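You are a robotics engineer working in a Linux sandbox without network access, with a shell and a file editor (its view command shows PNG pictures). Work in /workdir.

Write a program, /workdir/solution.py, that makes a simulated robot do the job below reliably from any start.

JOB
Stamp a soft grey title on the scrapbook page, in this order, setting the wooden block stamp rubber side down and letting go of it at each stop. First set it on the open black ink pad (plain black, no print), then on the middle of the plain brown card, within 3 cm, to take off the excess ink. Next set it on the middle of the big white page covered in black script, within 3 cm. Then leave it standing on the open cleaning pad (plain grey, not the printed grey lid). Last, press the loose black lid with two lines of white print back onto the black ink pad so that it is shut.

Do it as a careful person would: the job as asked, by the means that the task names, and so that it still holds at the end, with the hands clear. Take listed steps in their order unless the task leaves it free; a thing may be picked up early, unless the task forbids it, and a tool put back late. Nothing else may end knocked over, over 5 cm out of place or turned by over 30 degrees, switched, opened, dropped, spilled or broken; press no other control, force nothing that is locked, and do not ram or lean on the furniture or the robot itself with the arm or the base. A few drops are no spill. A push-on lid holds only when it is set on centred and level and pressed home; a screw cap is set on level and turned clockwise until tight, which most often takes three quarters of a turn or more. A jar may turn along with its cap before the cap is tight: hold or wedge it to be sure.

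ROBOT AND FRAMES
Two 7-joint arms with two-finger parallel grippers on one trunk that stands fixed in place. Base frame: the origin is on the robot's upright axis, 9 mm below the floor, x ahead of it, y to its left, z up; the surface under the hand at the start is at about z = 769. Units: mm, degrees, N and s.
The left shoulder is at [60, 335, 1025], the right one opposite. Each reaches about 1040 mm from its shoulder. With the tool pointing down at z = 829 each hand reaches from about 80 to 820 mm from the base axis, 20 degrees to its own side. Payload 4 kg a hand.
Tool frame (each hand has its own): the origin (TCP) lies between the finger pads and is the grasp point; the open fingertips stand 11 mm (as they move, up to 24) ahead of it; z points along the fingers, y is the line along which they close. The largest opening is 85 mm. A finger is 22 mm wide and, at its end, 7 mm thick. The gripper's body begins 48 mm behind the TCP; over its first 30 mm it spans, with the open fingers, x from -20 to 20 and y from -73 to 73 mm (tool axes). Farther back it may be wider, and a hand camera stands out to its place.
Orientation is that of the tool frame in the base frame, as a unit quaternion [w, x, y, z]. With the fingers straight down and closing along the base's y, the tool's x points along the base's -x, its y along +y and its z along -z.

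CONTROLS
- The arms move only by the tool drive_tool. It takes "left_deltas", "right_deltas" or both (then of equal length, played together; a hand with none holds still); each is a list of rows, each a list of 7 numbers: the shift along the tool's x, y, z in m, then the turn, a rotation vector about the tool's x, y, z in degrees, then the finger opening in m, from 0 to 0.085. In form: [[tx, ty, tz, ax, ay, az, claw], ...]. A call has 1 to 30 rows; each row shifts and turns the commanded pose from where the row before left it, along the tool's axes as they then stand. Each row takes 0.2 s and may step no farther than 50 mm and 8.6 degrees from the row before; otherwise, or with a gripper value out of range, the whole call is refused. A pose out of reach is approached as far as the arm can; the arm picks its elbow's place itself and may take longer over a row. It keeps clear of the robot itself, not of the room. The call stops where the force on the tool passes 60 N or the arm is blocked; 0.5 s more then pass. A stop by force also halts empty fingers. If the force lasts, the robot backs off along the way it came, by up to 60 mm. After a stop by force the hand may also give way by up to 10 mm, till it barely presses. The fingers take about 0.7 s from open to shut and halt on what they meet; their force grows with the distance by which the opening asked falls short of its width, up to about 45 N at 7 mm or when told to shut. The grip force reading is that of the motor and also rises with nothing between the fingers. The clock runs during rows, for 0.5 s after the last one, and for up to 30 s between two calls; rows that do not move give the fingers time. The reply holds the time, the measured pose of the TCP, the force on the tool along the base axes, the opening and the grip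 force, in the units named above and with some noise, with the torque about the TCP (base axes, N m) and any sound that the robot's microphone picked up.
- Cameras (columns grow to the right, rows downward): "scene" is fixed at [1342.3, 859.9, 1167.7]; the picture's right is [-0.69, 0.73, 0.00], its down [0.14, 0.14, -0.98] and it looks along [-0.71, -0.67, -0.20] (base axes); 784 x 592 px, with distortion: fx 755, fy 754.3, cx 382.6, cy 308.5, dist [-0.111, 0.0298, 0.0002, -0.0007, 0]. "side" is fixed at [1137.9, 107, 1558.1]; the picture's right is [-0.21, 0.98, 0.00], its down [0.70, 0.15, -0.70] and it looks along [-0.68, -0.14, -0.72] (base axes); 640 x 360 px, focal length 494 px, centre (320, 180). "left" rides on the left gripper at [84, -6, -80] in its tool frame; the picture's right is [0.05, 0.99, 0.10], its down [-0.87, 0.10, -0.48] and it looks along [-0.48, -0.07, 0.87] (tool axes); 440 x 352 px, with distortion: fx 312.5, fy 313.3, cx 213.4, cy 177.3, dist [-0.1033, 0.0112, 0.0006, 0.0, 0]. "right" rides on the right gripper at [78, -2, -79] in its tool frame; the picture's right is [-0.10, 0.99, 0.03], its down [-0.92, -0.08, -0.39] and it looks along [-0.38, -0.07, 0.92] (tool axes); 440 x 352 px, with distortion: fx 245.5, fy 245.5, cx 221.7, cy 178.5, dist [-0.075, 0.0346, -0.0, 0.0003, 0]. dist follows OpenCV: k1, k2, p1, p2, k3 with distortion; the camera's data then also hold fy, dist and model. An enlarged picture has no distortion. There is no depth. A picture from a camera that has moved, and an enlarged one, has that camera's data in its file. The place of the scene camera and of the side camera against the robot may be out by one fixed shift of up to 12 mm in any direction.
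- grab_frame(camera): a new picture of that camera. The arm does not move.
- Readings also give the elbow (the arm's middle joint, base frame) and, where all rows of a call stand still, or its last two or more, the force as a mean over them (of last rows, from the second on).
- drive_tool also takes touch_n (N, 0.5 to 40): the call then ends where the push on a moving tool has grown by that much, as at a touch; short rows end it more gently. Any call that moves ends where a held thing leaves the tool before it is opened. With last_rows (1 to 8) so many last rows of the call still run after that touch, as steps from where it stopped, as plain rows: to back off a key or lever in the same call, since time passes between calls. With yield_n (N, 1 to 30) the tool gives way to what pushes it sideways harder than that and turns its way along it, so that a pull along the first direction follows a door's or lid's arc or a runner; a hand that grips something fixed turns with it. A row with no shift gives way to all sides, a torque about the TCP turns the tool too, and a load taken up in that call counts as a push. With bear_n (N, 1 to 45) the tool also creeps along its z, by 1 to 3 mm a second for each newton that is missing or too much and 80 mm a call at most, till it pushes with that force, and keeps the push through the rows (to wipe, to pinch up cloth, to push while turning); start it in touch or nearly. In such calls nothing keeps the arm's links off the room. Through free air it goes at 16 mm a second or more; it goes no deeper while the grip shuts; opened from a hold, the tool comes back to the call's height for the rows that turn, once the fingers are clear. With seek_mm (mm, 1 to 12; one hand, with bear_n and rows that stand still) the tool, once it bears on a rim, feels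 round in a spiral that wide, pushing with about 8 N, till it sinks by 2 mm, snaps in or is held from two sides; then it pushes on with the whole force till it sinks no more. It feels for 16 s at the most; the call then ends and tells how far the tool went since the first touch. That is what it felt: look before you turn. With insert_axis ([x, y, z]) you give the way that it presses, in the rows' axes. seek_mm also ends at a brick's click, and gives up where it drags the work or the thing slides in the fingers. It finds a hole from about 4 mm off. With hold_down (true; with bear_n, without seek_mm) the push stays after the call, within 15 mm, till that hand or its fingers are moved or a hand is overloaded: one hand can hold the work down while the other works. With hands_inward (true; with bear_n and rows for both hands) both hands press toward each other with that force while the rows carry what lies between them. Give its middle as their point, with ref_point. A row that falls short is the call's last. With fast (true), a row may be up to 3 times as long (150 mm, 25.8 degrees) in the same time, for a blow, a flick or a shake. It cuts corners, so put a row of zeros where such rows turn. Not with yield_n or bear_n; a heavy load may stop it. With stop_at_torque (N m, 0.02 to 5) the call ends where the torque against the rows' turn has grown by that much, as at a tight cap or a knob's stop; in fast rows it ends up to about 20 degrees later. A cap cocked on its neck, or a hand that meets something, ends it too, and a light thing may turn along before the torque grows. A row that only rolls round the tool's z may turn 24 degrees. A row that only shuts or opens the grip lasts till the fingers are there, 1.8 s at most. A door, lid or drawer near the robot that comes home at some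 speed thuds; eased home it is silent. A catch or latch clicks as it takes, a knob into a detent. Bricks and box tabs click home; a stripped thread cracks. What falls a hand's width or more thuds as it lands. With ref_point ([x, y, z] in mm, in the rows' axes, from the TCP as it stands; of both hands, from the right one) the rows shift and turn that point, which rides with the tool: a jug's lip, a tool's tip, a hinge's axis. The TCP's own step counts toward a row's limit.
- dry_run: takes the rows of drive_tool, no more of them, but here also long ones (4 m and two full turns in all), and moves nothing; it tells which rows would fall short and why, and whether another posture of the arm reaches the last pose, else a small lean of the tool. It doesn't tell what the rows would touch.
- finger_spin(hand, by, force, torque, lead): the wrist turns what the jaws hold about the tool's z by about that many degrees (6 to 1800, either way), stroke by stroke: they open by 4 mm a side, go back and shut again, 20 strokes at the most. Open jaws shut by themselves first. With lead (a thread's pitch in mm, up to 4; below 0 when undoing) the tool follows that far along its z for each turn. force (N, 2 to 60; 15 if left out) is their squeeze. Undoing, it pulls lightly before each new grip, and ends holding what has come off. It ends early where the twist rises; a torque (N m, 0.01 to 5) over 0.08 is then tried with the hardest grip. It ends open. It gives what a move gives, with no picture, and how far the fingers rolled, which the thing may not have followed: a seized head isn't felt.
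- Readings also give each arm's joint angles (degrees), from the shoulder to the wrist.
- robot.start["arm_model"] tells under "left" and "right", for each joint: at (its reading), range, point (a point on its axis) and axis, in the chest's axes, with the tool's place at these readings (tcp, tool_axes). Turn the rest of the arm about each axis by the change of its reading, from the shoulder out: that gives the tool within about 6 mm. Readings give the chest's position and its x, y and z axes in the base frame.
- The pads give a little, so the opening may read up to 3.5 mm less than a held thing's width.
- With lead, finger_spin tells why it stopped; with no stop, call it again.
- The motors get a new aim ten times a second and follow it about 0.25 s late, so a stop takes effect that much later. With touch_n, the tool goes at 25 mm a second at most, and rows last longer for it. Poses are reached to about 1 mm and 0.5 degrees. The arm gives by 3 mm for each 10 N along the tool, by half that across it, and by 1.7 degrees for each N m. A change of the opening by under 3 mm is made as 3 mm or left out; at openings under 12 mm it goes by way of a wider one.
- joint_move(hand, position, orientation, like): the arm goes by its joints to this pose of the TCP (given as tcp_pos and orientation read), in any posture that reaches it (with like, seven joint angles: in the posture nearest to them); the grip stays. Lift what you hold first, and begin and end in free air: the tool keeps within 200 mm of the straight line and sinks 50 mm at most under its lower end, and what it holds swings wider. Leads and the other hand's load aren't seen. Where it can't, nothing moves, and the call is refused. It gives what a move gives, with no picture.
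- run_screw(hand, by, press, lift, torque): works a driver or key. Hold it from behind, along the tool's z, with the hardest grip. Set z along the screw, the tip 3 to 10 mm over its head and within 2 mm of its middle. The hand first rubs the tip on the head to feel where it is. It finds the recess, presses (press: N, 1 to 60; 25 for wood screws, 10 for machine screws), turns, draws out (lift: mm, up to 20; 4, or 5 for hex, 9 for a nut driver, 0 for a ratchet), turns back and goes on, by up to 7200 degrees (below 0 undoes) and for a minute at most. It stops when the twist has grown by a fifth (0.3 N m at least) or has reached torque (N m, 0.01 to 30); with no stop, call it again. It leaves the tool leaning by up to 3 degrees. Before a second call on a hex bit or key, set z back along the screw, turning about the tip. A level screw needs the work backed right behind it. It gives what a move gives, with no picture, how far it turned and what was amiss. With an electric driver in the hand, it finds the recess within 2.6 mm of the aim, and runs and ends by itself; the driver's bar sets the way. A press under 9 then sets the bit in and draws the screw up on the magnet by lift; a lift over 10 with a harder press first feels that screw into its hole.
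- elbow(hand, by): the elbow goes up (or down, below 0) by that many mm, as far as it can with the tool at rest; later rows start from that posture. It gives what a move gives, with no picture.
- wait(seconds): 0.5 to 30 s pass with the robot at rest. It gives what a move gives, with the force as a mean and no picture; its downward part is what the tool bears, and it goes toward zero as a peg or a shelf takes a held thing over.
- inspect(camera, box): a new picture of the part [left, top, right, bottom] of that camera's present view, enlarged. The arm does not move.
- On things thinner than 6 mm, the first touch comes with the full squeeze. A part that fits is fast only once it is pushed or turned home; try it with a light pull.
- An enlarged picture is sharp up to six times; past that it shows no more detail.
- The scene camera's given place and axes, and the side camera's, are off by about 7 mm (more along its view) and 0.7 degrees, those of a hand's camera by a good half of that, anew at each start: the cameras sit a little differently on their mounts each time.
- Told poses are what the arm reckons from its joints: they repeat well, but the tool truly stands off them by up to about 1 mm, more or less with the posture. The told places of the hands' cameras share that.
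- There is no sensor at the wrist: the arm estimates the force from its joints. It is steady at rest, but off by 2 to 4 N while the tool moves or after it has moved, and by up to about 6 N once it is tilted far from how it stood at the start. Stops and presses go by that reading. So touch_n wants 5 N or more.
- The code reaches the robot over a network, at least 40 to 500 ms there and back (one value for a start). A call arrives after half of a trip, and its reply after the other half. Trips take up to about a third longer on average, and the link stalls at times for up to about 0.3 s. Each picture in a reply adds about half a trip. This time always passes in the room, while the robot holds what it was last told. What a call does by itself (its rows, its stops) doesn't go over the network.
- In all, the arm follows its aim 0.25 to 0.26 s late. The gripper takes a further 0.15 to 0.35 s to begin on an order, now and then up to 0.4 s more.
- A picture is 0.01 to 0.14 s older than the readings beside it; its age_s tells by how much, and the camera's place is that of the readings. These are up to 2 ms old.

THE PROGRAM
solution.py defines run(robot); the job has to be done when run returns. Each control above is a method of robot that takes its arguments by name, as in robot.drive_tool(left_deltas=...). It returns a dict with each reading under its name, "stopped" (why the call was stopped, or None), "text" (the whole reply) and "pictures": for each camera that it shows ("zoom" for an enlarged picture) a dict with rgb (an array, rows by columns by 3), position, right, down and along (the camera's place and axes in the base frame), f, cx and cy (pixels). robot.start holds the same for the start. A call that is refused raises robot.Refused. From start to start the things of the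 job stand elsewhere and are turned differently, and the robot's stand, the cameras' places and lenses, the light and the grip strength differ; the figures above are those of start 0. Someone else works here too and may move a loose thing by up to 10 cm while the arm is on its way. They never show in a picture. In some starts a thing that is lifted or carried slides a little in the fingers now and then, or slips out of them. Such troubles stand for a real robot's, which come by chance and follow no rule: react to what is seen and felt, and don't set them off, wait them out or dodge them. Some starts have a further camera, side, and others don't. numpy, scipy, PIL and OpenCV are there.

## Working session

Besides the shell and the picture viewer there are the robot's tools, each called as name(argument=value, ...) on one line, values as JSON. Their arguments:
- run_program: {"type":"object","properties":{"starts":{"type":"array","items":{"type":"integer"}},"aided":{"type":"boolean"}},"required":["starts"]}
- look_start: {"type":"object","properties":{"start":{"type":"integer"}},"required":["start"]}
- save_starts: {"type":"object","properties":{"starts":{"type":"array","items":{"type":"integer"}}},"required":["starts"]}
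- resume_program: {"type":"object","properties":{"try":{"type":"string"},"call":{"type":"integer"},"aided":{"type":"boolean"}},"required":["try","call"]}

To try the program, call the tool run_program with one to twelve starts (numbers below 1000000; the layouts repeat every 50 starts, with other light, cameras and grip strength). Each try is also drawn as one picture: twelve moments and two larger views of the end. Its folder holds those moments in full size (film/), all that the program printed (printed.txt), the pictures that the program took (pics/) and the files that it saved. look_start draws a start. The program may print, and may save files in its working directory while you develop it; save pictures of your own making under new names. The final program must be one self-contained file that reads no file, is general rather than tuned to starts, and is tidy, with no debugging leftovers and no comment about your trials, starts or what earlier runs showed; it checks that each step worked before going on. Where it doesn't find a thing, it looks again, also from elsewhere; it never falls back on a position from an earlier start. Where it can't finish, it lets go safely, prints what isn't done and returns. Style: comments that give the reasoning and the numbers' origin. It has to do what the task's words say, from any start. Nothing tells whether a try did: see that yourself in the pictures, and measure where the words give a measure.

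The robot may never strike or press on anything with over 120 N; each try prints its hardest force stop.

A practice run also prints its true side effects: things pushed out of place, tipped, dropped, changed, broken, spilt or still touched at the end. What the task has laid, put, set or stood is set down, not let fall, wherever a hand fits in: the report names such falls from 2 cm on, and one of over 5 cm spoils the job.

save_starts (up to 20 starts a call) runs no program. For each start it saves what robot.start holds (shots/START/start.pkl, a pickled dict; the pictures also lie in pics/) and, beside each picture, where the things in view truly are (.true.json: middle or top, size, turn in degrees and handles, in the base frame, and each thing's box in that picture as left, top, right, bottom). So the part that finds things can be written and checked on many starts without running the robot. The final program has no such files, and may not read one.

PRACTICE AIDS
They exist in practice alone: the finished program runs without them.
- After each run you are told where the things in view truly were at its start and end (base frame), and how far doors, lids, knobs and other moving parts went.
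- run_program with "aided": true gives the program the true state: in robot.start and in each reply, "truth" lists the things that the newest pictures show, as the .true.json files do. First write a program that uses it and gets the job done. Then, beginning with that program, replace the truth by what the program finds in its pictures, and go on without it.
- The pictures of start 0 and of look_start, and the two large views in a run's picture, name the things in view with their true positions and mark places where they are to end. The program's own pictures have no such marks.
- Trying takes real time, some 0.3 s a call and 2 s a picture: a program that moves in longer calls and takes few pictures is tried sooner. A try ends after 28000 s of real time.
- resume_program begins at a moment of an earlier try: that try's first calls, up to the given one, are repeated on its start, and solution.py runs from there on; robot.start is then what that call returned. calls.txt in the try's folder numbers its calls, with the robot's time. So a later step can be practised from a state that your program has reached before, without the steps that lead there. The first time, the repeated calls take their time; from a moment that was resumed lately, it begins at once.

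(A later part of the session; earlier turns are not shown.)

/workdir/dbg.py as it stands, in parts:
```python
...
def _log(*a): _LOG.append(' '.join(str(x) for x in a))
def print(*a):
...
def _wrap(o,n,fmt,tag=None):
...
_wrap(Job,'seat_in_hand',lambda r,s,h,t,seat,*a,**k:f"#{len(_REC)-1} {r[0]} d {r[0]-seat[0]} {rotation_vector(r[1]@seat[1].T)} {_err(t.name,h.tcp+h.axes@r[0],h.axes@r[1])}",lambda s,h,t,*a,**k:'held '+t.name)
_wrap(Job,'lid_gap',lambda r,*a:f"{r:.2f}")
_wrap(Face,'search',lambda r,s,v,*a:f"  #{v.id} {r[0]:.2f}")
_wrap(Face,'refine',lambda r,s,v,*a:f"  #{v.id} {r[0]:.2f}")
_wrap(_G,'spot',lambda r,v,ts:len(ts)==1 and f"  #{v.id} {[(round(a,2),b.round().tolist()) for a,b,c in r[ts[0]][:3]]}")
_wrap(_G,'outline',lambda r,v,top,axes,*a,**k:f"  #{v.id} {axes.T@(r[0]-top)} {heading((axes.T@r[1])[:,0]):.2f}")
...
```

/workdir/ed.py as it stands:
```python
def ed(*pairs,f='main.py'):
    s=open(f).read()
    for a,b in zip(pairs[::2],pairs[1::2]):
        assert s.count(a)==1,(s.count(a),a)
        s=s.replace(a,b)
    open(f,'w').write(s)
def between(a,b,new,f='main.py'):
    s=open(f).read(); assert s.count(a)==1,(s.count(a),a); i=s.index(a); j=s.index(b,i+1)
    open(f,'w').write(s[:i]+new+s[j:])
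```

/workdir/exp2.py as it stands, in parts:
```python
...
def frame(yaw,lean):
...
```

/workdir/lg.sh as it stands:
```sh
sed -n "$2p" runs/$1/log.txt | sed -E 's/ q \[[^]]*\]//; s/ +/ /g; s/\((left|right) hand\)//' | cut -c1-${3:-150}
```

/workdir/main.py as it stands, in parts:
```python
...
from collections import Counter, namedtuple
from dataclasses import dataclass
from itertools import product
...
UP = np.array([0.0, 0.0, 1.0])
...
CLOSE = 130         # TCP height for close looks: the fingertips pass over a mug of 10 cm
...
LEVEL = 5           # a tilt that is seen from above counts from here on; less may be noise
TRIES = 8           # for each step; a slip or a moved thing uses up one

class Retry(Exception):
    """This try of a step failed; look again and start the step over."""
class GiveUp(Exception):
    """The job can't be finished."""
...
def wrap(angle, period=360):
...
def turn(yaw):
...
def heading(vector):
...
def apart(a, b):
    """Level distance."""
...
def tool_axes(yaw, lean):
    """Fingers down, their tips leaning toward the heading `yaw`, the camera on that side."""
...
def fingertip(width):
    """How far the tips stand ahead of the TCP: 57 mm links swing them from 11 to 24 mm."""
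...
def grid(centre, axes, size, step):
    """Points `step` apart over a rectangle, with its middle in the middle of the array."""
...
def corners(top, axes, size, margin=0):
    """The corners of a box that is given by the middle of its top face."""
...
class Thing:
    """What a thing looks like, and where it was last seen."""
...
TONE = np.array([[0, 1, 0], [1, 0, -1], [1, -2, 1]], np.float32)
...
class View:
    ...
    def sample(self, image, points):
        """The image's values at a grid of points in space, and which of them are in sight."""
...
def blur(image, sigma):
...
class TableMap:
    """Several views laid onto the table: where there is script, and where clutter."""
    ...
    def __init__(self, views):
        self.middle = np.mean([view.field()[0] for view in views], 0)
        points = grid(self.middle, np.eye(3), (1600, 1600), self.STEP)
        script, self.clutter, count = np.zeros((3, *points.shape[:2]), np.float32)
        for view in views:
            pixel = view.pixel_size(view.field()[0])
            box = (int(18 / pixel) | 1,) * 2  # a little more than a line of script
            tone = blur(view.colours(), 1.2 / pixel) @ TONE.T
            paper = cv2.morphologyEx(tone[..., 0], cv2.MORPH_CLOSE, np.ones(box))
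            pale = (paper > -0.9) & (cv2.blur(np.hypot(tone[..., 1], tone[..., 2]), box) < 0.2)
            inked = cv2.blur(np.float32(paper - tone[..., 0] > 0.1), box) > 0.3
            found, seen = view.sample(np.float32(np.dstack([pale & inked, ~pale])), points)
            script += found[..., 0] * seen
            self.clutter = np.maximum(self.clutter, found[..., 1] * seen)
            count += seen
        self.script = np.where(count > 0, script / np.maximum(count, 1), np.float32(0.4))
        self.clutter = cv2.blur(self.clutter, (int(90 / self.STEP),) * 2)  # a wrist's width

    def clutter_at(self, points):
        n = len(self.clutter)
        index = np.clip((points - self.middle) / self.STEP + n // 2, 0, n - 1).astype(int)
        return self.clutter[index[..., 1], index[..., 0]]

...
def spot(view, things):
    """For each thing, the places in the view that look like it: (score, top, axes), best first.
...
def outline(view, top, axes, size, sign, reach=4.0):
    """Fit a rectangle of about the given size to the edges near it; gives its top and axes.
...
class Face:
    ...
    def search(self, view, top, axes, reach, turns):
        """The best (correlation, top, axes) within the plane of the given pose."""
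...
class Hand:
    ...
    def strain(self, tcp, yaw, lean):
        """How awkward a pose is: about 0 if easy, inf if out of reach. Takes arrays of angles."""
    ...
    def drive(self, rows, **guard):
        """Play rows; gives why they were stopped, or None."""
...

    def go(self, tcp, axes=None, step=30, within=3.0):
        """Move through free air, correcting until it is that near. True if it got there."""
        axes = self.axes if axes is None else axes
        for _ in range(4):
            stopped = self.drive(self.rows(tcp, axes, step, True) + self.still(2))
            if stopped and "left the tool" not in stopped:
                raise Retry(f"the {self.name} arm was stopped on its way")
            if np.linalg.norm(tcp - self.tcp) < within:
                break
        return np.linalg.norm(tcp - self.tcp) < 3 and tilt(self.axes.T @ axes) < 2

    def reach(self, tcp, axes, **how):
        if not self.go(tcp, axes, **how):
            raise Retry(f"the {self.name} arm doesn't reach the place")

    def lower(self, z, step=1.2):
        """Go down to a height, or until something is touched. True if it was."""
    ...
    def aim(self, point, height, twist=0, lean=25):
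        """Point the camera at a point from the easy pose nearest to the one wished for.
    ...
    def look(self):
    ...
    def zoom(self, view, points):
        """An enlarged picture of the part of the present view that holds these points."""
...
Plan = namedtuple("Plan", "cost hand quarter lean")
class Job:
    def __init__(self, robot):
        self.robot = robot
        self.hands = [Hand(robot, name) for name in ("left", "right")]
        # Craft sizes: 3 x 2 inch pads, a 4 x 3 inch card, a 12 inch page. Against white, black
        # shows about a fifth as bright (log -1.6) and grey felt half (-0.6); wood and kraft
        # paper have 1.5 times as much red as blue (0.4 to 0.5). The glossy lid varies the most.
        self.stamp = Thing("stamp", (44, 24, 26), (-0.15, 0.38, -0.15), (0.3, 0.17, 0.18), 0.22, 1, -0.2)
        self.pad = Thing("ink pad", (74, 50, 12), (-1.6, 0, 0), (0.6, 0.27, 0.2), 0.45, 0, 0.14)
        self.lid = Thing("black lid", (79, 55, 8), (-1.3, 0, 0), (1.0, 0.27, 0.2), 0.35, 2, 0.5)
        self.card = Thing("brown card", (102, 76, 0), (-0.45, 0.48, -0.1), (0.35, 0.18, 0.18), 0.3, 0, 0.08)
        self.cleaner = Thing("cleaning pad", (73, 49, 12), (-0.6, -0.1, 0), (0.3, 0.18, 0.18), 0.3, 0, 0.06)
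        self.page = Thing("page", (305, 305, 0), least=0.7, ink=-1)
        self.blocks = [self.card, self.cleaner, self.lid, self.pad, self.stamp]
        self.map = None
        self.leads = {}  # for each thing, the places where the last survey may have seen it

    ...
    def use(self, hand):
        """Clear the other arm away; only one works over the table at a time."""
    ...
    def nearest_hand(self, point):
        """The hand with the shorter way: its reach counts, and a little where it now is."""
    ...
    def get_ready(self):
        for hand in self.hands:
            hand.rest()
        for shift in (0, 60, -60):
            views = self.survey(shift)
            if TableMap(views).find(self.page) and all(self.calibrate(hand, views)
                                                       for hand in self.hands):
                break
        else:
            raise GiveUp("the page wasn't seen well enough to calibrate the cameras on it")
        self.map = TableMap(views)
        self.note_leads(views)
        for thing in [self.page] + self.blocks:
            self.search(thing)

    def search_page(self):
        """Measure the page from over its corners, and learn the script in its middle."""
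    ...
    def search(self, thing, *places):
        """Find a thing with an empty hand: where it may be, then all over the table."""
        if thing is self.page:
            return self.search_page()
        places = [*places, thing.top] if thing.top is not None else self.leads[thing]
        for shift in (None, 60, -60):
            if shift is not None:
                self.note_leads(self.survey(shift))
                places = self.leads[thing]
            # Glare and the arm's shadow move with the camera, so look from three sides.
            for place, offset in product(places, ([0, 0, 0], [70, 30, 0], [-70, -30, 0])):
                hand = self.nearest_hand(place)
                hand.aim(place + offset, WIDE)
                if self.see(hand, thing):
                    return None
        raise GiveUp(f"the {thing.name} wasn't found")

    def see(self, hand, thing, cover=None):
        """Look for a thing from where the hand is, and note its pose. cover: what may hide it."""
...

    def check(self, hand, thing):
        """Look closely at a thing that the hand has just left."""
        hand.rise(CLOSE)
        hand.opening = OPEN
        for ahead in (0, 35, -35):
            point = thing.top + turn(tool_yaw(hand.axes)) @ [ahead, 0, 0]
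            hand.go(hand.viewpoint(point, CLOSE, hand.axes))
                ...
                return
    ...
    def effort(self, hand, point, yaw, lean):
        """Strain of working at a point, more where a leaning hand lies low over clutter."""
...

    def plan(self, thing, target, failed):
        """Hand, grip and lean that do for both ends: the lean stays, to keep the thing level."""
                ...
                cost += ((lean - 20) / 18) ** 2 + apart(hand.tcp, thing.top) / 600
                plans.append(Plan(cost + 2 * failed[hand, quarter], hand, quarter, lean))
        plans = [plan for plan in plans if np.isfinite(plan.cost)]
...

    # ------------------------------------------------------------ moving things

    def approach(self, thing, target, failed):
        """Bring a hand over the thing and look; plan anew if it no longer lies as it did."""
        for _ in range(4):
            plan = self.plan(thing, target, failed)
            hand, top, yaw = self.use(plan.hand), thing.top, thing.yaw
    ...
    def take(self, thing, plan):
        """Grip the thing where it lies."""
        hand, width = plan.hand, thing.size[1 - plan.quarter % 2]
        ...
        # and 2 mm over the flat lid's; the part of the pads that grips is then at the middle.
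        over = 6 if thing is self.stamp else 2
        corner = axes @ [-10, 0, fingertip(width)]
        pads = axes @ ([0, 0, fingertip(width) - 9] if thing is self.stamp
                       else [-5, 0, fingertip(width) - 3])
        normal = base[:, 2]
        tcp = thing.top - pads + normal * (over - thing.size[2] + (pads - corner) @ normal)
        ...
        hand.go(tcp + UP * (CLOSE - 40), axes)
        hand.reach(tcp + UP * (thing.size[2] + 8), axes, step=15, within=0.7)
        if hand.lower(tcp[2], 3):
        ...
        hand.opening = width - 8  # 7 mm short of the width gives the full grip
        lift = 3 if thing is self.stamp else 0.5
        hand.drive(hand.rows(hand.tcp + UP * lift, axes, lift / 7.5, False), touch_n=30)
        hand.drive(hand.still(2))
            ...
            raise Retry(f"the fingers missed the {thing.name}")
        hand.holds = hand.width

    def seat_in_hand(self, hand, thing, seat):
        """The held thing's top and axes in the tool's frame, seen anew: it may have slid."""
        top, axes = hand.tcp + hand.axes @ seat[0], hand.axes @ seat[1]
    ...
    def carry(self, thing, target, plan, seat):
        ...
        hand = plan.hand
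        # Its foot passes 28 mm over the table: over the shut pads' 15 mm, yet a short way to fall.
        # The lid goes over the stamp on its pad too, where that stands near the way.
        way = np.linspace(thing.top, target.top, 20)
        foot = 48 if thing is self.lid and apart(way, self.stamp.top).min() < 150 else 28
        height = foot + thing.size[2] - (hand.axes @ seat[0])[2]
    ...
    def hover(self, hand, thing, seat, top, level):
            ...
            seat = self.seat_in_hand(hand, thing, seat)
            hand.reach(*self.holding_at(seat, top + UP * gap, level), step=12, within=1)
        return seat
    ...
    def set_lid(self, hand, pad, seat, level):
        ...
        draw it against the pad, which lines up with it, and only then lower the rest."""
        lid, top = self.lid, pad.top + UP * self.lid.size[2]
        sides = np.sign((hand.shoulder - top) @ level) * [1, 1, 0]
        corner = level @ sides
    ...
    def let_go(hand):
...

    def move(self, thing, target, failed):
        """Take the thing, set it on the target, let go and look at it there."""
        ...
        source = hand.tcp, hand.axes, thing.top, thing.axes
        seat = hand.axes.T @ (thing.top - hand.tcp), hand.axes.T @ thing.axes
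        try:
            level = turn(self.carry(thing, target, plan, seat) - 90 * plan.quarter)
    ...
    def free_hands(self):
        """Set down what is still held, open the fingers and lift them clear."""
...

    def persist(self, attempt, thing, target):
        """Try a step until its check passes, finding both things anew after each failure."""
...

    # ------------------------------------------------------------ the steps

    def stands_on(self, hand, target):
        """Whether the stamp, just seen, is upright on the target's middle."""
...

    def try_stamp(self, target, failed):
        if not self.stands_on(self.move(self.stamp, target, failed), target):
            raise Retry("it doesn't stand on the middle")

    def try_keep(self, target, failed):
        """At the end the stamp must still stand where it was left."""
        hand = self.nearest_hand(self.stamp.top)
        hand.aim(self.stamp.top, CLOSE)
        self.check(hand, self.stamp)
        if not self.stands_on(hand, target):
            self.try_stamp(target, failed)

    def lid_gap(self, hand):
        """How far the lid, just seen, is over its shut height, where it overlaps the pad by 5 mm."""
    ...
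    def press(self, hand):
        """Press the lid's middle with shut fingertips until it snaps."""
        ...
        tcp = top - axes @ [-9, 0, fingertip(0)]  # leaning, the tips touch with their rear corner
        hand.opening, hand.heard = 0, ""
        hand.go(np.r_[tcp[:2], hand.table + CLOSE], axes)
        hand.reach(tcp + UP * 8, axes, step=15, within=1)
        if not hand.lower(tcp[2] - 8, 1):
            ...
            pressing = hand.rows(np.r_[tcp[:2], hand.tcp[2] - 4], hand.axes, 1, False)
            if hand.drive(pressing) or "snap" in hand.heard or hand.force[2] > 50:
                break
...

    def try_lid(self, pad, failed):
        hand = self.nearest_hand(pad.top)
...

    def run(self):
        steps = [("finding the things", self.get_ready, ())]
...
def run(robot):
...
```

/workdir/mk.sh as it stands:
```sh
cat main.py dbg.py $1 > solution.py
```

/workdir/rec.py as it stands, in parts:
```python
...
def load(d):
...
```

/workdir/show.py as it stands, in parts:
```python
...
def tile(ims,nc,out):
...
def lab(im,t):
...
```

```bash
cd /workdir && cat > e.py <<'E'
from ed import *
ed('from dataclasses import dataclass','from dataclasses import dataclass, replace',
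'TRIES = 8           #','TRIES = 10          #',
'''        self.clutter = cv2.blur(self.clutter, (int(90 / self.STEP),) * 2)  # a wrist's width
''','''        box = (int(90 / self.STEP),) * 2  # a wrist's width
        self.clutter = cv2.blur(self.clutter, box)
        bare = self.clutter + cv2.blur(self.script, box) < 0.03
        self.bare = points[::16, ::16][bare[::16, ::16]]  # places on the bare table, 4 cm apart
''',
'''    def go(self, tcp, axes=None, step=30, within=3.0):''','''    def go(self, tcp, axes=None, step=30, within=3):''',
'''    def reach(self, tcp, axes, **how):
        if not self.go(tcp, axes, **how):
''','''    def reach(self, tcp, axes):
        """Go slowly, and about as near as the arm can."""
        if not self.go(tcp, axes, step=14, within=1.2):
''','axes, step=15, within=0.7)','axes)','level), step=12, within=1)','level))','axes, step=15, within=1)','axes)',
'''        self.map = None
''','''        # The fallen stamp on a side, on an end and on its back: bare wood, or red rubber.
        wood, rubber = (-0.45, 0.58, -0.15), (-0.9, 0.9, 0.45)
        self.fallen = [Thing("stamp", size, tone, (0.5, 0.3, 0.3), 0.3) for size, tone in
                       (((44, 26, 24), wood), ((24, 26, 44), wood), ((44, 24, 26), rubber))]
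        self.tried = Counter()  # the grips tried in this step; a new try prefers another
        self.map = None
''','''            self.search(thing)

    def search_page''','''            self.persist(self.search, thing)

    def search_page''',
'''                if self.see(hand, thing):
                    return None
''','''                if self.see(hand, thing):
                    return None
                if thing is self.stamp and self.stand_up(hand, place):
                    raise Retry("it had fallen over")
''',
'''    def check(self, hand, thing):''','''    def see_fallen(self, hand, near):
        """The fallen stamp near that place as a Thing, its y toward the rubber; or None."""
        view = hand.look()
        places = [(*place, shape) for shape, found in spot(view, self.fallen).items()
                  for place in found if place[0] > shape.least and apart(place[1], near) < 150]
        for _, top, axes, shape in sorted(places, key=lambda place: -place[0])[:4]:
            close = hand.zoom(view, corners(top, axes, shape.size, 9))
            top, axes = outline(close, top, axes, shape.size, 0)
            if shape is self.fallen[2]:  # on its back, it has to be turned twice, either way
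                return replace(shape, top=top, axes=axes)
            tint = np.log(close.rgb) @ TONE[2]
            for angle in range(0, 360, 180 if shape is self.fallen[0] else 90):
                across = close.sample(tint, grid(top, axes @ turn(angle), (14, 32), 1))[0]
                across = np.median(across, 1)
                if across[-8:].max() > np.median(across) + 0.35:  # half way from wood to rubber
                    return replace(shape, top=top, axes=axes @ turn(angle))
        return None

    def check(self, hand, thing):''',
'def plan(self, thing, target, failed):','def plan(self, thing, target):','2 * failed[hand, quarter]','2 * self.tried[hand, quarter]',
'def approach(self, thing, target, failed):','def approach(self, thing, target):','plan = self.plan(thing, target, failed)','plan = self.plan(thing, target)',
'''    # ------------------------------------------------------------ moving things
''','''    def plan_tipping(self, fallen):
        """A grip on the fallen stamp, and the place, heading and lean at which to let it go.

        The lean changes by a quarter turn at best; from 64 degrees on the stamp rocks the rest
        of the way. Where neither is in reach, it is first brought nearer as it lies.
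        """
        options = []
        bare = [place for place in self.map.bare
                if all(apart(place, thing.top) > 100 for thing in self.blocks[:-1])]
        for hand in self.hands:
            near = [place for place in bare if hand.strain(place, heading(place - hand.shoulder), -16) < 9]
            near = sorted(near, key=lambda place: apart(place, fallen.top))[:8]
            for quarter, lean, tip, place in product((1, 3), range(-20, 61, 4), (0, 64, 72, 80), near):
                yaw, end = wrap(fallen.yaw + 90 * quarter), lean + tip * (quarter - 2)
                if not -20 <= end <= 60:  # past these, the camera or the wrist nears the table
                    continue
                yaws = heading(place - hand.shoulder) + np.arange(-90, 91, 15)
                costs = (self.effort(hand, fallen.top, yaw, lean) + self.effort(hand, place, yaws, end)
                         + hand.strain((fallen.top + place) / 2, (yaw + yaws) / 2, (lean + end) / 2)
                         + (80 - tip) / 8 + 50 * (tip == 0) + apart(place, fallen.top) / 200)
                options.append((Plan(costs.min(), hand, quarter, lean), place, yaws[costs.argmin()], end))
        options = [option for option in options if np.isfinite(option[0].cost)]
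        if not options:
            raise GiveUp("the stamp fell over where no arm can stand it up")
        return min(options, key=lambda option: option[0].cost)

    # ------------------------------------------------------------ moving things
''',
'''        """Grip the thing where it lies."""''','''        """Grip the thing where it lies. Gives its seat: its top and axes in the tool's frame."""''',
'''        over = 6 if thing is self.stamp else 2
        corner = axes @ [-10, 0, fingertip(width)]
        pads = axes @ ([0, 0, fingertip(width) - 9] if thing is self.stamp
                       else [-5, 0, fingertip(width) - 3])
''','''        over, pads, lift = (2, [-5, 0, -3], 0.5) if thing is self.lid else (6, [0, 0, -9], 3)
        corner = axes @ [np.copysign(10, -plan.lean), 0, fingertip(width)]
        pads = axes @ (pads + UP * fingertip(width))
''','''        lift = 3 if thing is self.stamp else 0.5
''','''        seat = hand.axes.T @ (thing.top - hand.tcp), hand.axes.T @ thing.axes
''','''        hand.holds = hand.width

''','''        hand.holds = hand.width
        return seat

''','Its foot passes 28 mm','Its foot passes 22 mm','< 150 else 28','< 150 else 22',
'''        lid, top = self.lid, pad.top + UP * self.lid.size[2]
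''','''        lid, top, hand.heard = self.lid, pad.top + UP * self.lid.size[2], ""
''','''        hand.opening, hand.heard = 0, ""
''','''        hand.opening = 0
''')
between('''    def move(self''','''        try:
            level =''','''    def stand_up(self, hand, near):
        """If the stamp lies fallen near that place, turn it toward its rubber. True if it did."""
        fallen = self.see_fallen(hand, near)
        if fallen:  # only from straight above does it show which face is up
            hand.aim(fallen.top, CLOSE)
            fallen = self.see_fallen(hand, fallen.top)
        if not fallen:
            return False
        self.stamp.top, self.stamp.axes = fallen.top, fallen.axes
        plan, place, yaw, lean = self.plan_tipping(fallen)
        hand, axes = self.use(plan.hand), tool_axes(yaw, lean)
        seat = self.take(fallen, plan)
        box = corners(axes @ seat[0], axes @ seat[1], fallen.size)
        tcp = np.r_[(place - box.mean(0))[:2], hand.table + 1.5 - box[:, 2].min()]
        hand.go(hand.tcp + UP * 25)
        self.stamp.top = place + UP * self.stamp.size[2]
        hand.reach(tcp + UP * 25, axes)
        hand.lower(tcp[2], 2)
        self.let_go(hand)
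        return True

    def move(self, thing, target):
        """Take the thing, set it on the target, let go and look at it there."""
        plan = self.approach(thing, target)
        hand = plan.hand
        self.tried[hand, plan.quarter] += 1
        seat = self.take(thing, plan)
        source = hand.tcp - UP, hand.axes, thing.top, thing.axes
''')
between('''    def persist(self''','''    # ------------------------------------------------------------ the steps''','''    def recover(self, thing, target=None):
        """After a failed try, free the hands and find the thing and its target anew."""
        here = min((hand.tcp for hand in self.hands), key=lambda tcp: tcp[2])
        self.free_hands()
        if not target:
            return
        # What slipped lies a little way back from where the hand stopped.
        before = thing.top
        self.search(thing, here + (before - here) * min(1, 60 / max(apart(before, here), 1)))
        shift = thing.top - before
        if target.size[2] and apart(before, target.top) < 15 < apart(shift, 0) and abs(shift[2]) < 3:
            target.top = target.top + shift * [1, 1, 0]  # as high as before: its pad went along
        elif apart(thing.top, target.top) > 70:  # else the thing hides it
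            self.search(target)

    def persist(self, attempt, *things):
        """Try a step until its check passes."""
        self.tried.clear()
        trouble = None
        for _ in range(TRIES):
            try:
                if trouble:
                    self.recover(*things)
                return attempt(*things)
            except Retry as retry:
                trouble = str(retry)
            print(f"Trouble with the {things[0].name}: {trouble}. Looking again.")
        raise GiveUp(trouble)

''')
ed('''    def try_stamp(self, target, failed):
        if not self.stands_on(self.move(self.stamp, target, failed), target):''','''    def try_stamp(self, stamp, target):
        if not self.stands_on(self.move(stamp, target), target):''','def try_keep(self, target, failed):','def try_keep(self, stamp, target):',
'''        hand = self.nearest_hand(self.stamp.top)
        hand.aim(self.stamp.top, CLOSE)
        self.check(hand, self.stamp)
''','''        hand = self.nearest_hand(stamp.top)
        hand.aim(stamp.top, CLOSE)
        self.check(hand, stamp)
''','self.try_stamp(target, failed)','self.try_stamp(stamp, target)')
between('''    def try_lid(''','''    def run(self)''','''    def try_lid(self, lid, pad):
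        hand = self.nearest_hand(lid.top)
        if self.lid_gap(hand) > 3.2:  # half way from sunk over the rim to lying on it
            hand = self.move(lid, pad)
            if self.lid_gap(hand) > 3.2:
                raise Retry("it doesn't sit on the pad")
        pad.top = np.r_[lid.top[:2], pad.top[2]]
        self.press(hand)
        self.check(hand, lid)
        # Unpressed it stands 1.3 mm higher, which is near the camera's limit; the snap is surer.
        if self.lid_gap(hand) > (2.5 if "snap" in hand.heard else 0.6):
            raise Retry("it didn't go home")

''')
ed('''            if hand.drive(pressing) or "snap" in hand.heard or hand.force[2] > 50:''','''            if hand.drive(pressing) or hand.force[2] > (12 if "snap" in hand.heard else 50):''')
ed("_wrap(Job,'lid_gap'","""_wrap(Job,'see_fallen',lambda r,s,*a:f"#{len(_REC)-1} {r and (r.size,r.top,round(r.yaw))} {_T.get('road trip stamp',{}).get('centre')}",lambda *a:'fallen')
_wrap(Job,'plan_tipping',lambda r,s,*a:f"{r[0].cost:.1f} {r[0].hand.name} q{r[0].quarter} lean {r[0].lean} -> {r[1].round()} {r[2]:.0f} {r[3]}")
_wrap(Job,'lid_gap'""","len(ts)==1 and f\"  #{v.id} {[(round(a,2),b.round().tolist()) for a,b,c in r[ts[0]][:3]]}\"","len(ts)<4 and f\"  #{v.id} {[[(round(a,2),b[:2].round().tolist()) for a,b,c in r[t][:3]] for t in ts]}\"",f='dbg.py')
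E
python3 e.py; cat > t1.py <<'E'
from rec import *
from main import *
ims=[]
for d in ('016_start28','016_start14','016_start33','016_start13'):
    R=load(d); m=TableMap([view(r) for r in R if r['tag']=='survey'][:8])
    im=(np.dstack([m.clutter,m.script,m.script*0])*255).astype(np.uint8).copy()
    for p in m.bare: cv2.circle(im,tuple(((p-m.middle)[:2]/2.5+320).astype(int).tolist()),4,(255,255,255),-1)
    ims.append(cv2.resize(im,(400,400))); print(m.middle,len(m.bare))
tile(ims,4,'o.png')
E
python3 t1.py
```

```text
[724.7  -15.24 754.69] 117
[735.82 -18.96 769.45] 57
[721.8  -10.71 757.76] 165
[724.76 -29.79 761.42] 117
```

View /workdir/o.png

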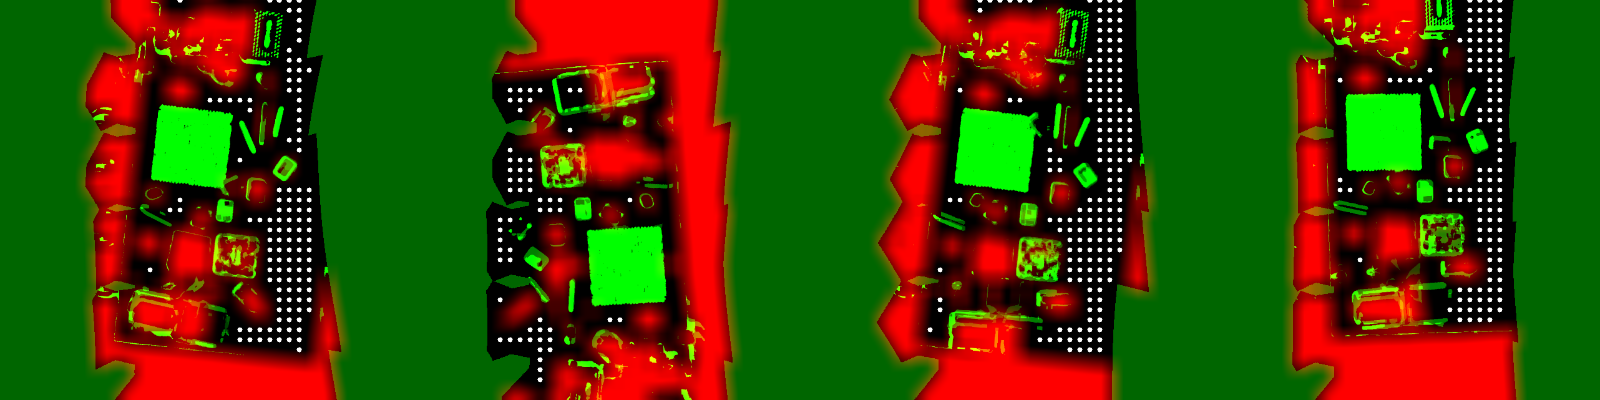

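```bash
cd /workdir && cat > e.py <<'E'
from ed import *
between('''        box = (int(90 / self.STEP),) * 2''','''    def clutter_at''','''        bare = cv2.blur(self.clutter + self.script, (int(55 / self.STEP),) * 2) < 0.05
        self.bare = list(points[::12, ::12][bare[::12, ::12]])  # room for the stamp, 3 cm apart
        self.clutter = cv2.blur(self.clutter, (int(90 / self.STEP),) * 2)  # a wrist's width

''')
ed('''            self.persist(self.search, thing)
''','''            self.persist(self.search, thing)
        self.map.bare.append(self.stamp.top - UP * self.stamp.size[2])
''','''        bare = [place for place in self.map.bare
                if all(apart(place, thing.top) > 100 for thing in self.blocks[:-1])]
''','''        # Not on the page, where it would print; and by the ink pad, since farther off the top
        # of something tall and white could pass for the table.
        bare = [place for place in self.map.bare if apart(place, self.pad.top) < 250
                and all(apart(place, thing.top) > 90 for thing in self.blocks[:-1])]
''','''fallen.top))[:8]
''','''fallen.top))[:8] or [fallen.top]
''','self.stamp.top = place + UP * self.stamp.size[2]','self.stamp.top = np.r_[place[:2], hand.table + self.stamp.size[2]]')
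E
python3 e.py; cat > x1.py <<'E'

def _run(s):
    s.get_ready(); rng=np.random.default_rng(int(s.stamp.top[0])); st=s.stamp
    for n,(kind,where) in enumerate((('side',s.page.top+[-60,80,0]),('end',s.page.top+[-80,-60,0]),('back',s.page.top+[-70,30,0]),('side',s.card.top),('side',s.page.top+[-40,0,0]))):
      try:
        _log('==== TOPPLE',kind); keep=s.map.bare,s.pad.top; bl=s.blocks
        s.map.bare=[where]; s.pad.top=where+[150,0,0]; s.blocks=[st]
        f=replace(s.fallen[0],size=(44,24,26),top=st.top,axes=st.axes@turn(180*(n%2))) if kind!='end' else replace(s.fallen[0],size=(24,44,26),top=st.top,axes=st.axes@turn(90))
        h=s.nearest_hand(st.top); s.see_fallen=lambda *a:f; s.stand_up(h,st.top); del s.see_fallen
        if kind=='back':
            h=s.nearest_hand(st.top); h.aim(st.top,CLOSE); f=s.see_fallen(h,st.top); f.axes=f.axes@turn(180)
            s.see_fallen=lambda *a:f; s.stand_up(h,st.top); del s.see_fallen
      except Exception as e: print('setup',repr(e)); s.__dict__.pop('see_fallen',None); s.free_hands()
      s.map.bare,s.pad.top=keep; s.blocks=bl
      s.nearest_hand(st.top).look(); t=_T['road trip stamp']; print(kind,'toppled',t['centre'],t['tilt'])
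      try: s.persist(s.search,st)
      except GiveUp as e: print(e); break
      t=_T['road trip stamp']; print('  ->',t['centre'],t['tilt'])
Job.run=_run
E
sh mk.sh x1.py
```

```text
(no output)
```

run_program(starts=[28,10], aided=true)

```text
start 28: the program ran to its end; ended at 900 s after 426 calls; force stops 0; side effects: none; picture: runs/017_start28/film.png
truly, at the start (base frame, mm): road trip stamp middle [547.0, -39.0, 767.0], turned -18.0 degrees; black ink pad middle [729.0, 58.0, 760.0], turned 109.0 degrees; kraft card middle [645.0, -454.0, 755.0], its own corners [[589.0, -424.0, 755.0], [601.0, -499.0, 755.0], [701.0, -483.0, 755.0], [689.0, -408.0, 755.0]], 100% lying open; script scrapbook page middle [691.0, -229.0, 755.0], its own corners [[522.0, -95.0, 755.0], [557.0, -398.0, 755.0], [860.0, -363.0, 755.0], [825.0, -61.0, 754.0]], 100% lying open; stamp cleaning pad middle [854.0, -72.0, 761.0], turned -25.0 degrees; glue stick cap middle [613.0, 331.0, 834.0], turned -87.0 degrees; ink dauber middle [452.0, 315.0, 782.0], turned -84.0 degrees; embossing crank middle [664.0, 355.0, 877.0], turned to 0.0 degrees (shut 0.0, open 1440.0); glue stick middle [613.0, 331.0, 795.0], turned -87.0 degrees; mint card middle [519.0, 156.0, 755.0], its own corners [[463.0, 186.0, 755.0], [475.0, 111.0, 755.0], [576.0, 127.0, 755.0], [564.0, 202.0, 755.0]], 100% lying open; embossing folder's lid middle [537.0, 434.0, 792.0], turned to -0.0 degrees (shut 0.0, open 110.0); embossing folder middle [540.0, 435.0, 787.0], slid to 0.0 (shut 0.0, open 200.0); pink dotted paper middle [680.0, 193.0, 755.0], its own corners [[589.0, 251.0, 755.0], [621.0, 102.0, 755.0], [770.0, 134.0, 755.0], [738.0, 283.0, 755.0]], 100% lying open; green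 sprig paper middle [685.0, 201.0, 755.0], its own corners [[600.0, 267.0, 755.0], [618.0, 116.0, 755.0], [770.0, 135.0, 755.0], [751.0, 286.0, 755.0]], 100% lying open; yellow check paper middle [690.0, 210.0, 755.0], its own corners [[611.0, 283.0, 755.0], [616.0, 131.0, 755.0], [769.0, 136.0, 755.0], [763.0, 289.0, 755.0]], 100% lying open; embossing machine middle [641.0, 458.0, 811.0], turned -77.0 degrees
truly, at the end (base frame, mm): road trip stamp middle [549.0, -37.0, 767.0], turned -45.0 degrees; black ink pad middle [729.0, 58.0, 760.0], turned 109.0 degrees; kraft card middle [645.0, -453.0, 755.0], its own corners [[589.0, -424.0, 755.0], [601.0, -499.0, 755.0], [701.0, -483.0, 755.0], [689.0, -408.0, 755.0]], 100% lying open; script scrapbook page middle [691.0, -229.0, 755.0], its own corners [[522.0, -95.0, 755.0], [557.0, -398.0, 755.0], [860.0, -363.0, 755.0], [825.0, -61.0, 754.0]], 100% lying open; stamp cleaning pad middle [854.0, -72.0, 761.0], turned -25.0 degrees; paper burnisher middle [559.0, 46.0, 757.0], turned 27.0 degrees; embossing folder's lid middle [537.0, 434.0, 792.0], turned to -0.0 degrees (shut 0.0, open 110.0); embossing folder middle [540.0, 435.0, 787.0], slid to 0.0 (shut 0.0, open 200.0); mint card middle [519.0, 156.0, 755.0], its own corners [[463.0, 186.0, 755.0], [475.0, 111.0, 755.0], [576.0, 127.0, 755.0], [564.0, 202.0, 755.0]], 100% lying open; embossing crank middle [664.0, 355.0, 877.0], turned to 0.0 degrees (shut 0.0, open 1440.0); embossing machine middle [641.0, 458.0, 811.0], turned -77.0 degrees; glue stick cap middle [613.0, 331.0, 834.0], turned -87.0 degrees; glue stick middle [613.0, 331.0, 795.0], turned -87.0 degrees; ink dauber middle [452.0, 315.0, 782.0], turned -84.0 degrees; pink dotted paper middle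 [680.0, 193.0, 755.0], its own corners [[589.0, 251.0, 755.0], [621.0, 102.0, 755.0], [770.0, 134.0, 755.0], [738.0, 283.0, 755.0]], 100% lying open; green sprig paper middle [685.0, 201.0, 755.0], its own corners [[600.0, 267.0, 755.0], [618.0, 116.0, 755.0], [770.0, 135.0, 755.0], [751.0, 286.0, 755.0]], 100% lying open
truly, parts that move: embossing crank turns from 0 (shut) to 1440 (open) degrees: 0 at the start, 0 to 0 on the way, 0 at the end; embossing folder's lid turns from 0 (shut) to 110 (open) degrees: -0 at the start, -0 to -0 on the way, -0 at the end; embossing folder slides from 0 (shut) to 200 (open) mm: 0 at the start, 0 to 0 on the way, 0 at the end; paper pad's cover turns from 0 (shut) to 180 (open) degrees: -0 at the start, -0 to -0 on the way, -0 at the end; punch lever turns from 0 (shut) to 12 (open) degrees: -0 at the start, -0 to -0 on the way, -0 at the end; album cover turns from 0 (shut) to 180 (open) degrees: -0 at the start, -0 to -0 on the way, -0 at the end
side toppled [635.0, -150.0, 767.0] 90
Trouble with the stamp: it had fallen over. Looking again.
  -> [548.0, -36.0, 767.0] 0
end toppled [528.0, -37.0, 767.0] 0
  -> [528.0, -37.0, 767.0] 0
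back toppled [529.0, -40.0, 767.0] 180
Trouble with the stamp: it had fallen over. Looking again.
Trouble with the stamp: it had fallen over. Looking again.
Trouble with the stamp: it had fallen over. Looking again.
Trouble with the stamp: it had fallen over. Looking again.
  -> [614.0, -36.0, 767.0] 0
side toppled [647.0, -452.0, 767.0] 90
Trouble with the stamp: it slipped out of the fingers. Looking again.
Trouble with the stamp: it had fallen over. Looking again.
  -> [613.0, -40.0, 767.0] 0
side toppled [653.0, -234.0, 767.0] 90
Trouble with the stamp: it had fallen over. Looking again.
  -> [549.0, -37.0, 767.0] 0

start 10: the program ran to its end; ended at 941 s after 550 calls; force stops 0; side effects: stamp trip tipped; picture: runs/017_start10/film.png
truly, at the start (base frame, mm): road trip stamp middle [647.0, -75.0, 776.0], turned -89.0 degrees; black ink pad middle [609.0, 5.0, 769.0], turned 180.0 degrees; kraft card middle [569.0, -481.0, 763.0], its own corners [[517.0, -443.0, 763.0], [518.0, -520.0, 763.0], [620.0, -518.0, 763.0], [619.0, -442.0, 763.0]], 100% lying open; script scrapbook page middle [646.0, -265.0, 763.0], its own corners [[498.0, -108.0, 763.0], [489.0, -413.0, 763.0], [794.0, -422.0, 763.0], [803.0, -117.0, 763.0]], 100% lying open; stamp cleaning pad middle [785.0, -403.0, 769.0], turned -87.0 degrees; glue stick cap middle [623.0, 285.0, 842.0], turned -79.0 degrees; mint card middle [530.0, 141.0, 763.0], its own corners [[479.0, 178.0, 763.0], [480.0, 102.0, 763.0], [582.0, 104.0, 763.0], [581.0, 180.0, 763.0]], 100% lying open; glue stick middle [623.0, 285.0, 803.0], turned -79.0 degrees; ink dauber middle [486.0, 308.0, 791.0], turned -92.0 degrees; paper burnisher middle [512.0, 1.0, 766.0], turned -53.0 degrees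; pink dotted paper middle [694.0, 154.0, 764.0], its own corners [[613.0, 225.0, 764.0], [623.0, 73.0, 764.0], [775.0, 84.0, 764.0], [765.0, 236.0, 764.0]], 100% lying open; embossing crank middle [690.0, 357.0, 886.0], turned to 0.0 degrees (shut 0.0, open 1440.0); green sprig paper middle [700.0, 162.0, 763.0], its own corners [[626.0, 240.0, 763.0], [623.0, 87.0, 763.0], [775.0, 85.0, 763.0], [778.0, 237.0, 763.0]], 100% lying open; yellow check paper middle [707.0, 170.0, 763.0], its own corners [[639.0, 254.0, 763.0], [623.0, 102.0, 763.0], [774.0, 86.0, 763.0], [790.0, 238.0, 763.0]], 100% lying open; embossing folder's lid middle [590.0, 469.0, 801.0], turned to -0.0 degrees (shut 0.0, open 110.0); embossing folder middle [594.0, 469.0, 796.0], slid to 0.0 (shut 0.0, open 200.0)
truly, at the end (base frame, mm): road trip stamp middle [579.0, -479.0, 775.0], turned -53.0 degrees; black ink pad middle [608.0, 1.0, 769.0], turned -180.0 degrees; kraft card middle [572.0, -482.0, 763.0], its own corners [[519.0, -447.0, 763.0], [523.0, -523.0, 763.0], [625.0, -517.0, 763.0], [621.0, -441.0, 763.0]], 100% lying open; script scrapbook page middle [651.0, -266.0, 763.0], its own corners [[505.0, -108.0, 763.0], [493.0, -413.0, 763.0], [798.0, -425.0, 763.0], [809.0, -120.0, 763.0]], 100% lying open; stamp cleaning pad middle [788.0, -406.0, 769.0], turned -87.0 degrees; narrow paper strip middle [510.0, -634.0, 776.0], its own corners [[462.0, -619.0, 775.0], [460.0, -627.0, 775.0], [558.0, -648.0, 776.0], [559.0, -640.0, 776.0]], 100% lying open; floral die cut middle [520.0, -637.0, 777.0], its own corners [[514.0, -615.0, 778.0], [507.0, -656.0, 777.0], [526.0, -659.0, 777.0], [533.0, -618.0, 778.0]], 100% lying open; yellow honeycomb tag middle [547.0, -629.0, 777.0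], its own corners [[545.0, -612.0, 776.0], [537.0, -645.0, 777.0], [553.0, -647.0, 777.0], [554.0, -613.0, 776.0]], 100% lying open; black paper pennant middle [498.0, -649.0, 777.0], its own corners [[506.0, -638.0, 777.0], [489.0, -648.0, 777.0], [501.0, -657.0, 777.0], [506.0, -638.0, 777.0]], 100% lying open; sage flowered scrap middle [473.0, -645.0, 775.0], its own corners [[457.0, -627.0, 774.0], [454.0, -658.0, 774.0], [489.0, -662.0, 776.0], [493.0, -631.0, 776.0]], 100% lying open; long white offcut middle [387.0, -570.0, 761.0], its own corners [[380.0, -492.0, 761.0], [384.0, -650.0, 761.0], [393.0, -649.0, 761.0], [389.0, -491.0, 761.0]], 100% lying open; black paper pennant middle [474.0, -661.0, 776.0], its own corners [[479.0, -648.0, 777.0], [465.0, -663.0, 776.0], [479.0, -668.0, 776.0], [479.0, -648.0, 777.0]], 100% lying open; orange paper strip middle [542.0, -657.0, 778.0], its own corners [[495.0, -646.0, 778.0], [494.0, -657.0, 778.0], [589.0, -667.0, 777.0], [590.0, -656.0, 777.0]], 100% lying open; cream paper strip middle [603.0, -627.0, 776.0], its own corners [[527.0, -613.0, 776.0], [526.0, -629.0, 776.0], [678.0, -641.0, 776.0], [679.0, -625.0, 776.0]], 100% lying open; white square card middle [526.0, -675.0, 776.0], its own corners [[493.0, -633.0, 776.0], [483.0, -708.0, 776.0], [558.0, -718.0, 776.0], [569.0, -643.0, 777.0]], 100% lying open; kraft paper strip middle [485.0, -684.0, 777.0], its own corners [[483.0, -646.0, 778.0], [475.0, -721.0, 777.0], [487.0, -722.0, 777.0], [495.0, -648.0, 778.0]], 100% lying open
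truly, parts that move: embossing crank turns from 0 (shut) to 1440 (open) degrees: 0 at the start, 0 to 0 on the way, 0 at the end; embossing folder's lid turns from 0 (shut) to 110 (open) degrees: -0 at the start, -0 to -0 on the way, -0 at the end; embossing folder slides from 0 (shut) to 200 (open) mm: 0 at the start, 0 to 0 on the way, 0 at the end; paper pad's cover turns from 0 (shut) to 180 (open) degrees: -0 at the start, -0 to -0 on the way, -0 at the end
side toppled [585.0, -191.0, 775.0] 90
Trouble with the stamp: it had fallen over. Looking again.
  -> [570.0, -75.0, 779.0] 10
end toppled [592.0, -47.0, 775.0] 90
Trouble with the stamp: it had fallen over. Looking again.
  -> [567.0, -81.0, 776.0] 0
setup Retry('it slipped out of the fingers')
back toppled [583.0, -224.0, 775.0] 90
Trouble with the stamp: it had fallen over. Looking again.
  -> [572.0, -75.0, 777.0] 5
side toppled [574.0, -478.0, 775.0] 90
Trouble with the stamp: the fingers missed the stamp. Looking again.
the stamp wasn't found
```

```bash
cd /workdir && for d in 017_start28 017_start10; do grep -nE "^(====|SEE_FALLEN|PLAN_TIP|PRINT T)|stopped in|MOVED (black|script|kraft)" runs/$d/log.txt | sed -E 's/ q \[[^]]*\]//; s/array//; s/ +/ /g; s/\.[0-9]+//g; s/SEE_FALLEN/SF/; s/stopped in row.*hand\)://' | awk 'BEGIN{n=0} /SF.*None/{n++; if(n>3) next} {print}' | cut -c1-120; echo; done
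```

```text
59:==== TOPPLE side
61:PLAN_TIPPING 1 right q3 lean -20 -> [ 634. -150. 754.] 63 60
87:SF #41 ((44, 26, 24), ([ 634, -149, 778]), -26) [635, -150, 767]
91:SF #43 ((44, 26, 24), ([ 634, -149, 778]), -26) [635, -150, 767]
92:PLAN_TIPPING 0 right q1 lean 60 -> [547. -39. 754.] 46 -20
109:PRINT Trouble with the stamp: it had fallen over. Looking again.
121:==== TOPPLE end
123:PLAN_TIPPING 2 left q1 lean 48 -> [548. -36. 780.] 8 -16
150:==== TOPPLE back
152:PLAN_TIPPING 2 left q1 lean 52 -> [527. -37. 781.] 6 -20
173:SF #50 ((44, 26, 24), ([528, -38, 779]), 97) [530, -38, 766]
175:PLAN_TIPPING 5 left q1 lean 48 -> [529. -38. 779.] -69 -16
203:SF #55 ((44, 24, 26), ([528, -39, 781]), 21) [529, -40, 767]
207:SF #57 ((44, 24, 26), ([528, -39, 781]), 21) [529, -40, 767]
208:PLAN_TIPPING 1 right q1 lean 60 -> [547. -39. 754.] 16 -20
230:PRINT Trouble with the stamp: it had fallen over. Looking again.
239:SF #61 ((44, 26, 24), ([545, -36, 778]), 106) [545, -36, 766]
243:SF #63 ((44, 26, 24), ([546, -36, 778]), 106) [545, -36, 766]
244:PLAN_TIPPING 0 right q3 lean -20 -> [614. -36. 755.] 73 60
260:PRINT Trouble with the stamp: it had fallen over. Looking again.
269:SF #67 ((44, 24, 26), ([614, -35, 780]), 164) [614, -35, 769]
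273:SF #69 ((44, 24, 26), ([614, -36, 780]), 163) [614, -35, 769]
274:PLAN_TIPPING 1 right q3 lean -12 -> [614. -36. 755.] 73 60
291:PRINT Trouble with the stamp: it had fallen over. Looking again.
300:SF #73 ((44, 26, 24), ([615, -33, 778]), 163) [615, -32, 766]
304:SF #75 ((44, 26, 24), ([614, -32, 778]), 163) [615, -32, 766]
305:PLAN_TIPPING 1 right q3 lean -12 -> [614. -36. 755.] 73 60
322:PRINT Trouble with the stamp: it had fallen over. Looking again.
330:==== TOPPLE side
332:PLAN_TIPPING 2 right q1 lean 60 -> [ 645. -454. 754.] 33 -20
362:SF #85 None [647, -452, 767]
372:SF #91 None [647, -452, 767]
383:SF #98 None [647, -452, 767]
404:SF #113 ((44, 26, 24), ([ 646 , -452, 778]), 123) [647, -452, 767]
409:SF #116 ((44, 26, 24), ([ 647, -452, 778]), 124) [647, -452, 767]
410:PLAN_TIPPING 2 right q3 lean -20 -> [614. -36. 755.] 73 60
420: 331 706 d right 30 [624, -209, 808] 58 28 F [-1, -1, -0] w 34  the held thing left the tool; the comm 
422:PRINT Trouble with the stamp: it slipped out of the fingers. Looking again.
464:SF #137 ((44, 26, 24), ([ 645, -256, 778]), 149) [645, -256, 767]
468:SF #139 ((44, 26, 24), ([ 645, -257, 778]), 149) [645, -256, 767]
469:PLAN_TIPPING 1 right q3 lean -20 -> [614. -36. 755.] 73 60
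488:PRINT Trouble with the stamp: it had fallen over. Looking again.
496:==== TOPPLE side
498:PLAN_TIPPING 2 right q3 lean -12 -> [ 654. -230. 754.] 55 60
524:SF #146 ((44, 26, 24), ([ 652, -233, 778]), -35) [653, -234, 767]
528:SF #148 ((44, 26, 24), ([ 652, -233, 778]), -35) [653, -234, 767]
529:PLAN_TIPPING 1 right q1 lean 60 -> [547. -39. 754.] 46 -20
548:PRINT Trouble with the stamp: it had fallen over. Looking again.

60:==== TOPPLE side
62:PLAN_TIPPING 4 right q3 lean -8 -> [ 586. -183. 762.] 76 56
88:SF #40 ((44, 26, 24), ([ 585, -190, 786]), -14) [585, -191, 775]
92:SF #42 ((44, 26, 24), ([ 586, -191, 786]), -14) [585, -191, 775]
93:PLAN_TIPPING 1 right q1 lean 60 -> [570. -76. 763.] 27 -20
105: 108 244 d right 13 [580, -70, 797] 27 -20 F [-2, -1, 0] w 44 ['touch_n']  the force on the tool changed by as mu 
110:PRINT Trouble with the stamp: it had fallen over. Looking again.
121:==== TOPPLE end
123:PLAN_TIPPING 3 left q1 lean 60 -> [571. -77. 791.] -69 -4
152:SF #49 ((44, 26, 24), ([591, -46, 786]), 91) [592, -47, 775]
156:SF #51 ((44, 26, 24), ([591, -47, 786]), 91) [592, -47, 775]
157:PLAN_TIPPING 1 right q3 lean -16 -> [570. -76. 763.] 72 56
166: MOVED black ink pad [609, 5, 768] 180 -> [609, -1, 768] -180 0
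169: MOVED black ink pad [609, -1, 768] -180 -> [608, 2, 769] -180 0
175: 153 352 d right 13 [563, -92, 796] 72 56 F [1, -2, 1] w 44 ['touch_n']  the force on the tool changed by as mu 
180:PRINT Trouble with the stamp: it had fallen over. Looking again.
188:==== TOPPLE back
190:PLAN_TIPPING 1 right q3 lean -20 -> [ 576. -233. 762.] 56 60
205: MOVED script scrapbook page [646, -265, 763] None -> [651, -267, 763] None None
213:SF #55 ((44, 26, 24), ([ 577, -234, 786]), -34) [577, -234, 775]
215:PLAN_TIPPING 0 right q3 lean -20 -> [ 576. -233. 762.] 56 60
225: 184 427 d right 17 [576, -233, 818] 57 1 F [-2, -0, 0] w 36  the held thing left the tool; the comma 
239:SF #60 ((44, 26, 24), ([ 583 , -224, 786]), -30) [583, -224, 775]
243:SF #62 ((44, 26, 24), ([ 584, -224, 786]), -30) [583, -224, 775]
244:PLAN_TIPPING 1 right q1 lean 60 -> [570. -76. 763.] 42 -20
263:PRINT Trouble with the stamp: it had fallen over. Looking again.
272:==== TOPPLE side
274:PLAN_TIPPING 3 right q1 lean 52 -> [ 569. -480. 762.] 29 -20
305:SF #72 None [574, -478, 775]
316:SF #79 None [574, -478, 775]
327:SF #86 None [574, -478, 775]
380:SF #121 ((44, 26, 24), ([ 522, -638, 786]), -105) [574, -478, 775]
384:SF #123 ((24, 26, 44), ([ 579, -504, 806]), 147) [574, -478, 775]
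385:PLAN_TIPPING 4 right q3 lean -20 -> [570. -76. 763.] 57 60
388: 307 637 d right 18 [583, -500, 807] 57 -20 F [-2, -0, 2] w 46 ['touch_n']  the force on the tool changed by as mu 
394: MOVED kraft card [569, -481, 763] None -> [572, -482, 763] None None
396:PRINT Trouble with the stamp: the fingers missed the stamp. Looking again.
462:SF #164 ((44, 26, 24), ([ 581, -480, 786]), 127) [579, -479, 775]
481:SF #176 ((44, 26, 24), ([ 578 , -476, 786]), 115) [579, -479, 775]
544:SF #216 ((44, 26, 24), ([ 581, -477, 786]), 115) [579, -479, 775]
561:SF #226 ((44, 26, 24), ([ 582, -480, 786]), 127) [579, -479, 775]
580:SF #238 ((44, 26, 24), ([ 579, -476, 786]), 115) [579, -479, 775]
```

```bash
cd /workdir && sh lg.sh 017_start10 158,169 110; cat > t1.py <<'E'
from rec import *
A,B=load('017_start28'),load('017_start10')
tile([lab(view(r).rgb-8,str(r['i'])) for r in (A[57],A[63],A[85],A[116],B[72],B[121],B[123],B[164])],4,'o.png')
E
python3 t1.py
```

```text
 142 317.1 d left 9 [567.0, -28.5, 993.4] -36 25 F [-0.8, -0.2, 1.2] w 46.0 
 143 322.4 d left 22 [497.5, 539.7, 1056.0] 0 15 F [-0.7, -1.8, -0.3] w 46.0 
 144 323.9 d left 3 [500.4, 540.4, 1059.0] 0 15 F [-0.6, -0.7, -1.4] w 46.0 
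 145 328.8 d right 20 [596.1, -48.3, 880.9] 0 -16 F [-2.5, -2.8, -0.6] w 66.0 
 146 331.1 d right 7 [595.4, -47.1, 825.3] 1 -16 F [-2.5, -0.3, 0.7] w 66.0 
 147 334.1 d right 11 [595.7, -47.0, 793.4] 1 -16 F [-1.9, -0.7, 1.5] w 66.0 ['touch_n'] 
 148 336.0 d right 3 [596.7, -46.2, 796.6] 1 -16 F [-2.7, -1.0, 4.5] w 52.0 
 MOVED road trip stamp [592.0, -47.0, 775.0] -89.0 -> [592.0, -49.0, 775.0] -90.0 90
 MOVED black ink pad [609.0, 5.0, 768.0] 180.0 -> [609.0, -1.0, 768.0] -180.0 0
 149 339.1 d right 8 [596.1, -46.5, 797.9] 1 -16 F [-2.0, -0.7, 2.6] w 44.0 ['touch_n'] 
 MOVED road trip stamp [592.0, -49.0, 775.0] -90.0 -> [591.0, -46.0, 775.0] -90.0 91
 MOVED black ink pad [609.0, -1.0, 768.0] -180.0 -> [608.0, 2.0, 769.0] -180.0 0
```

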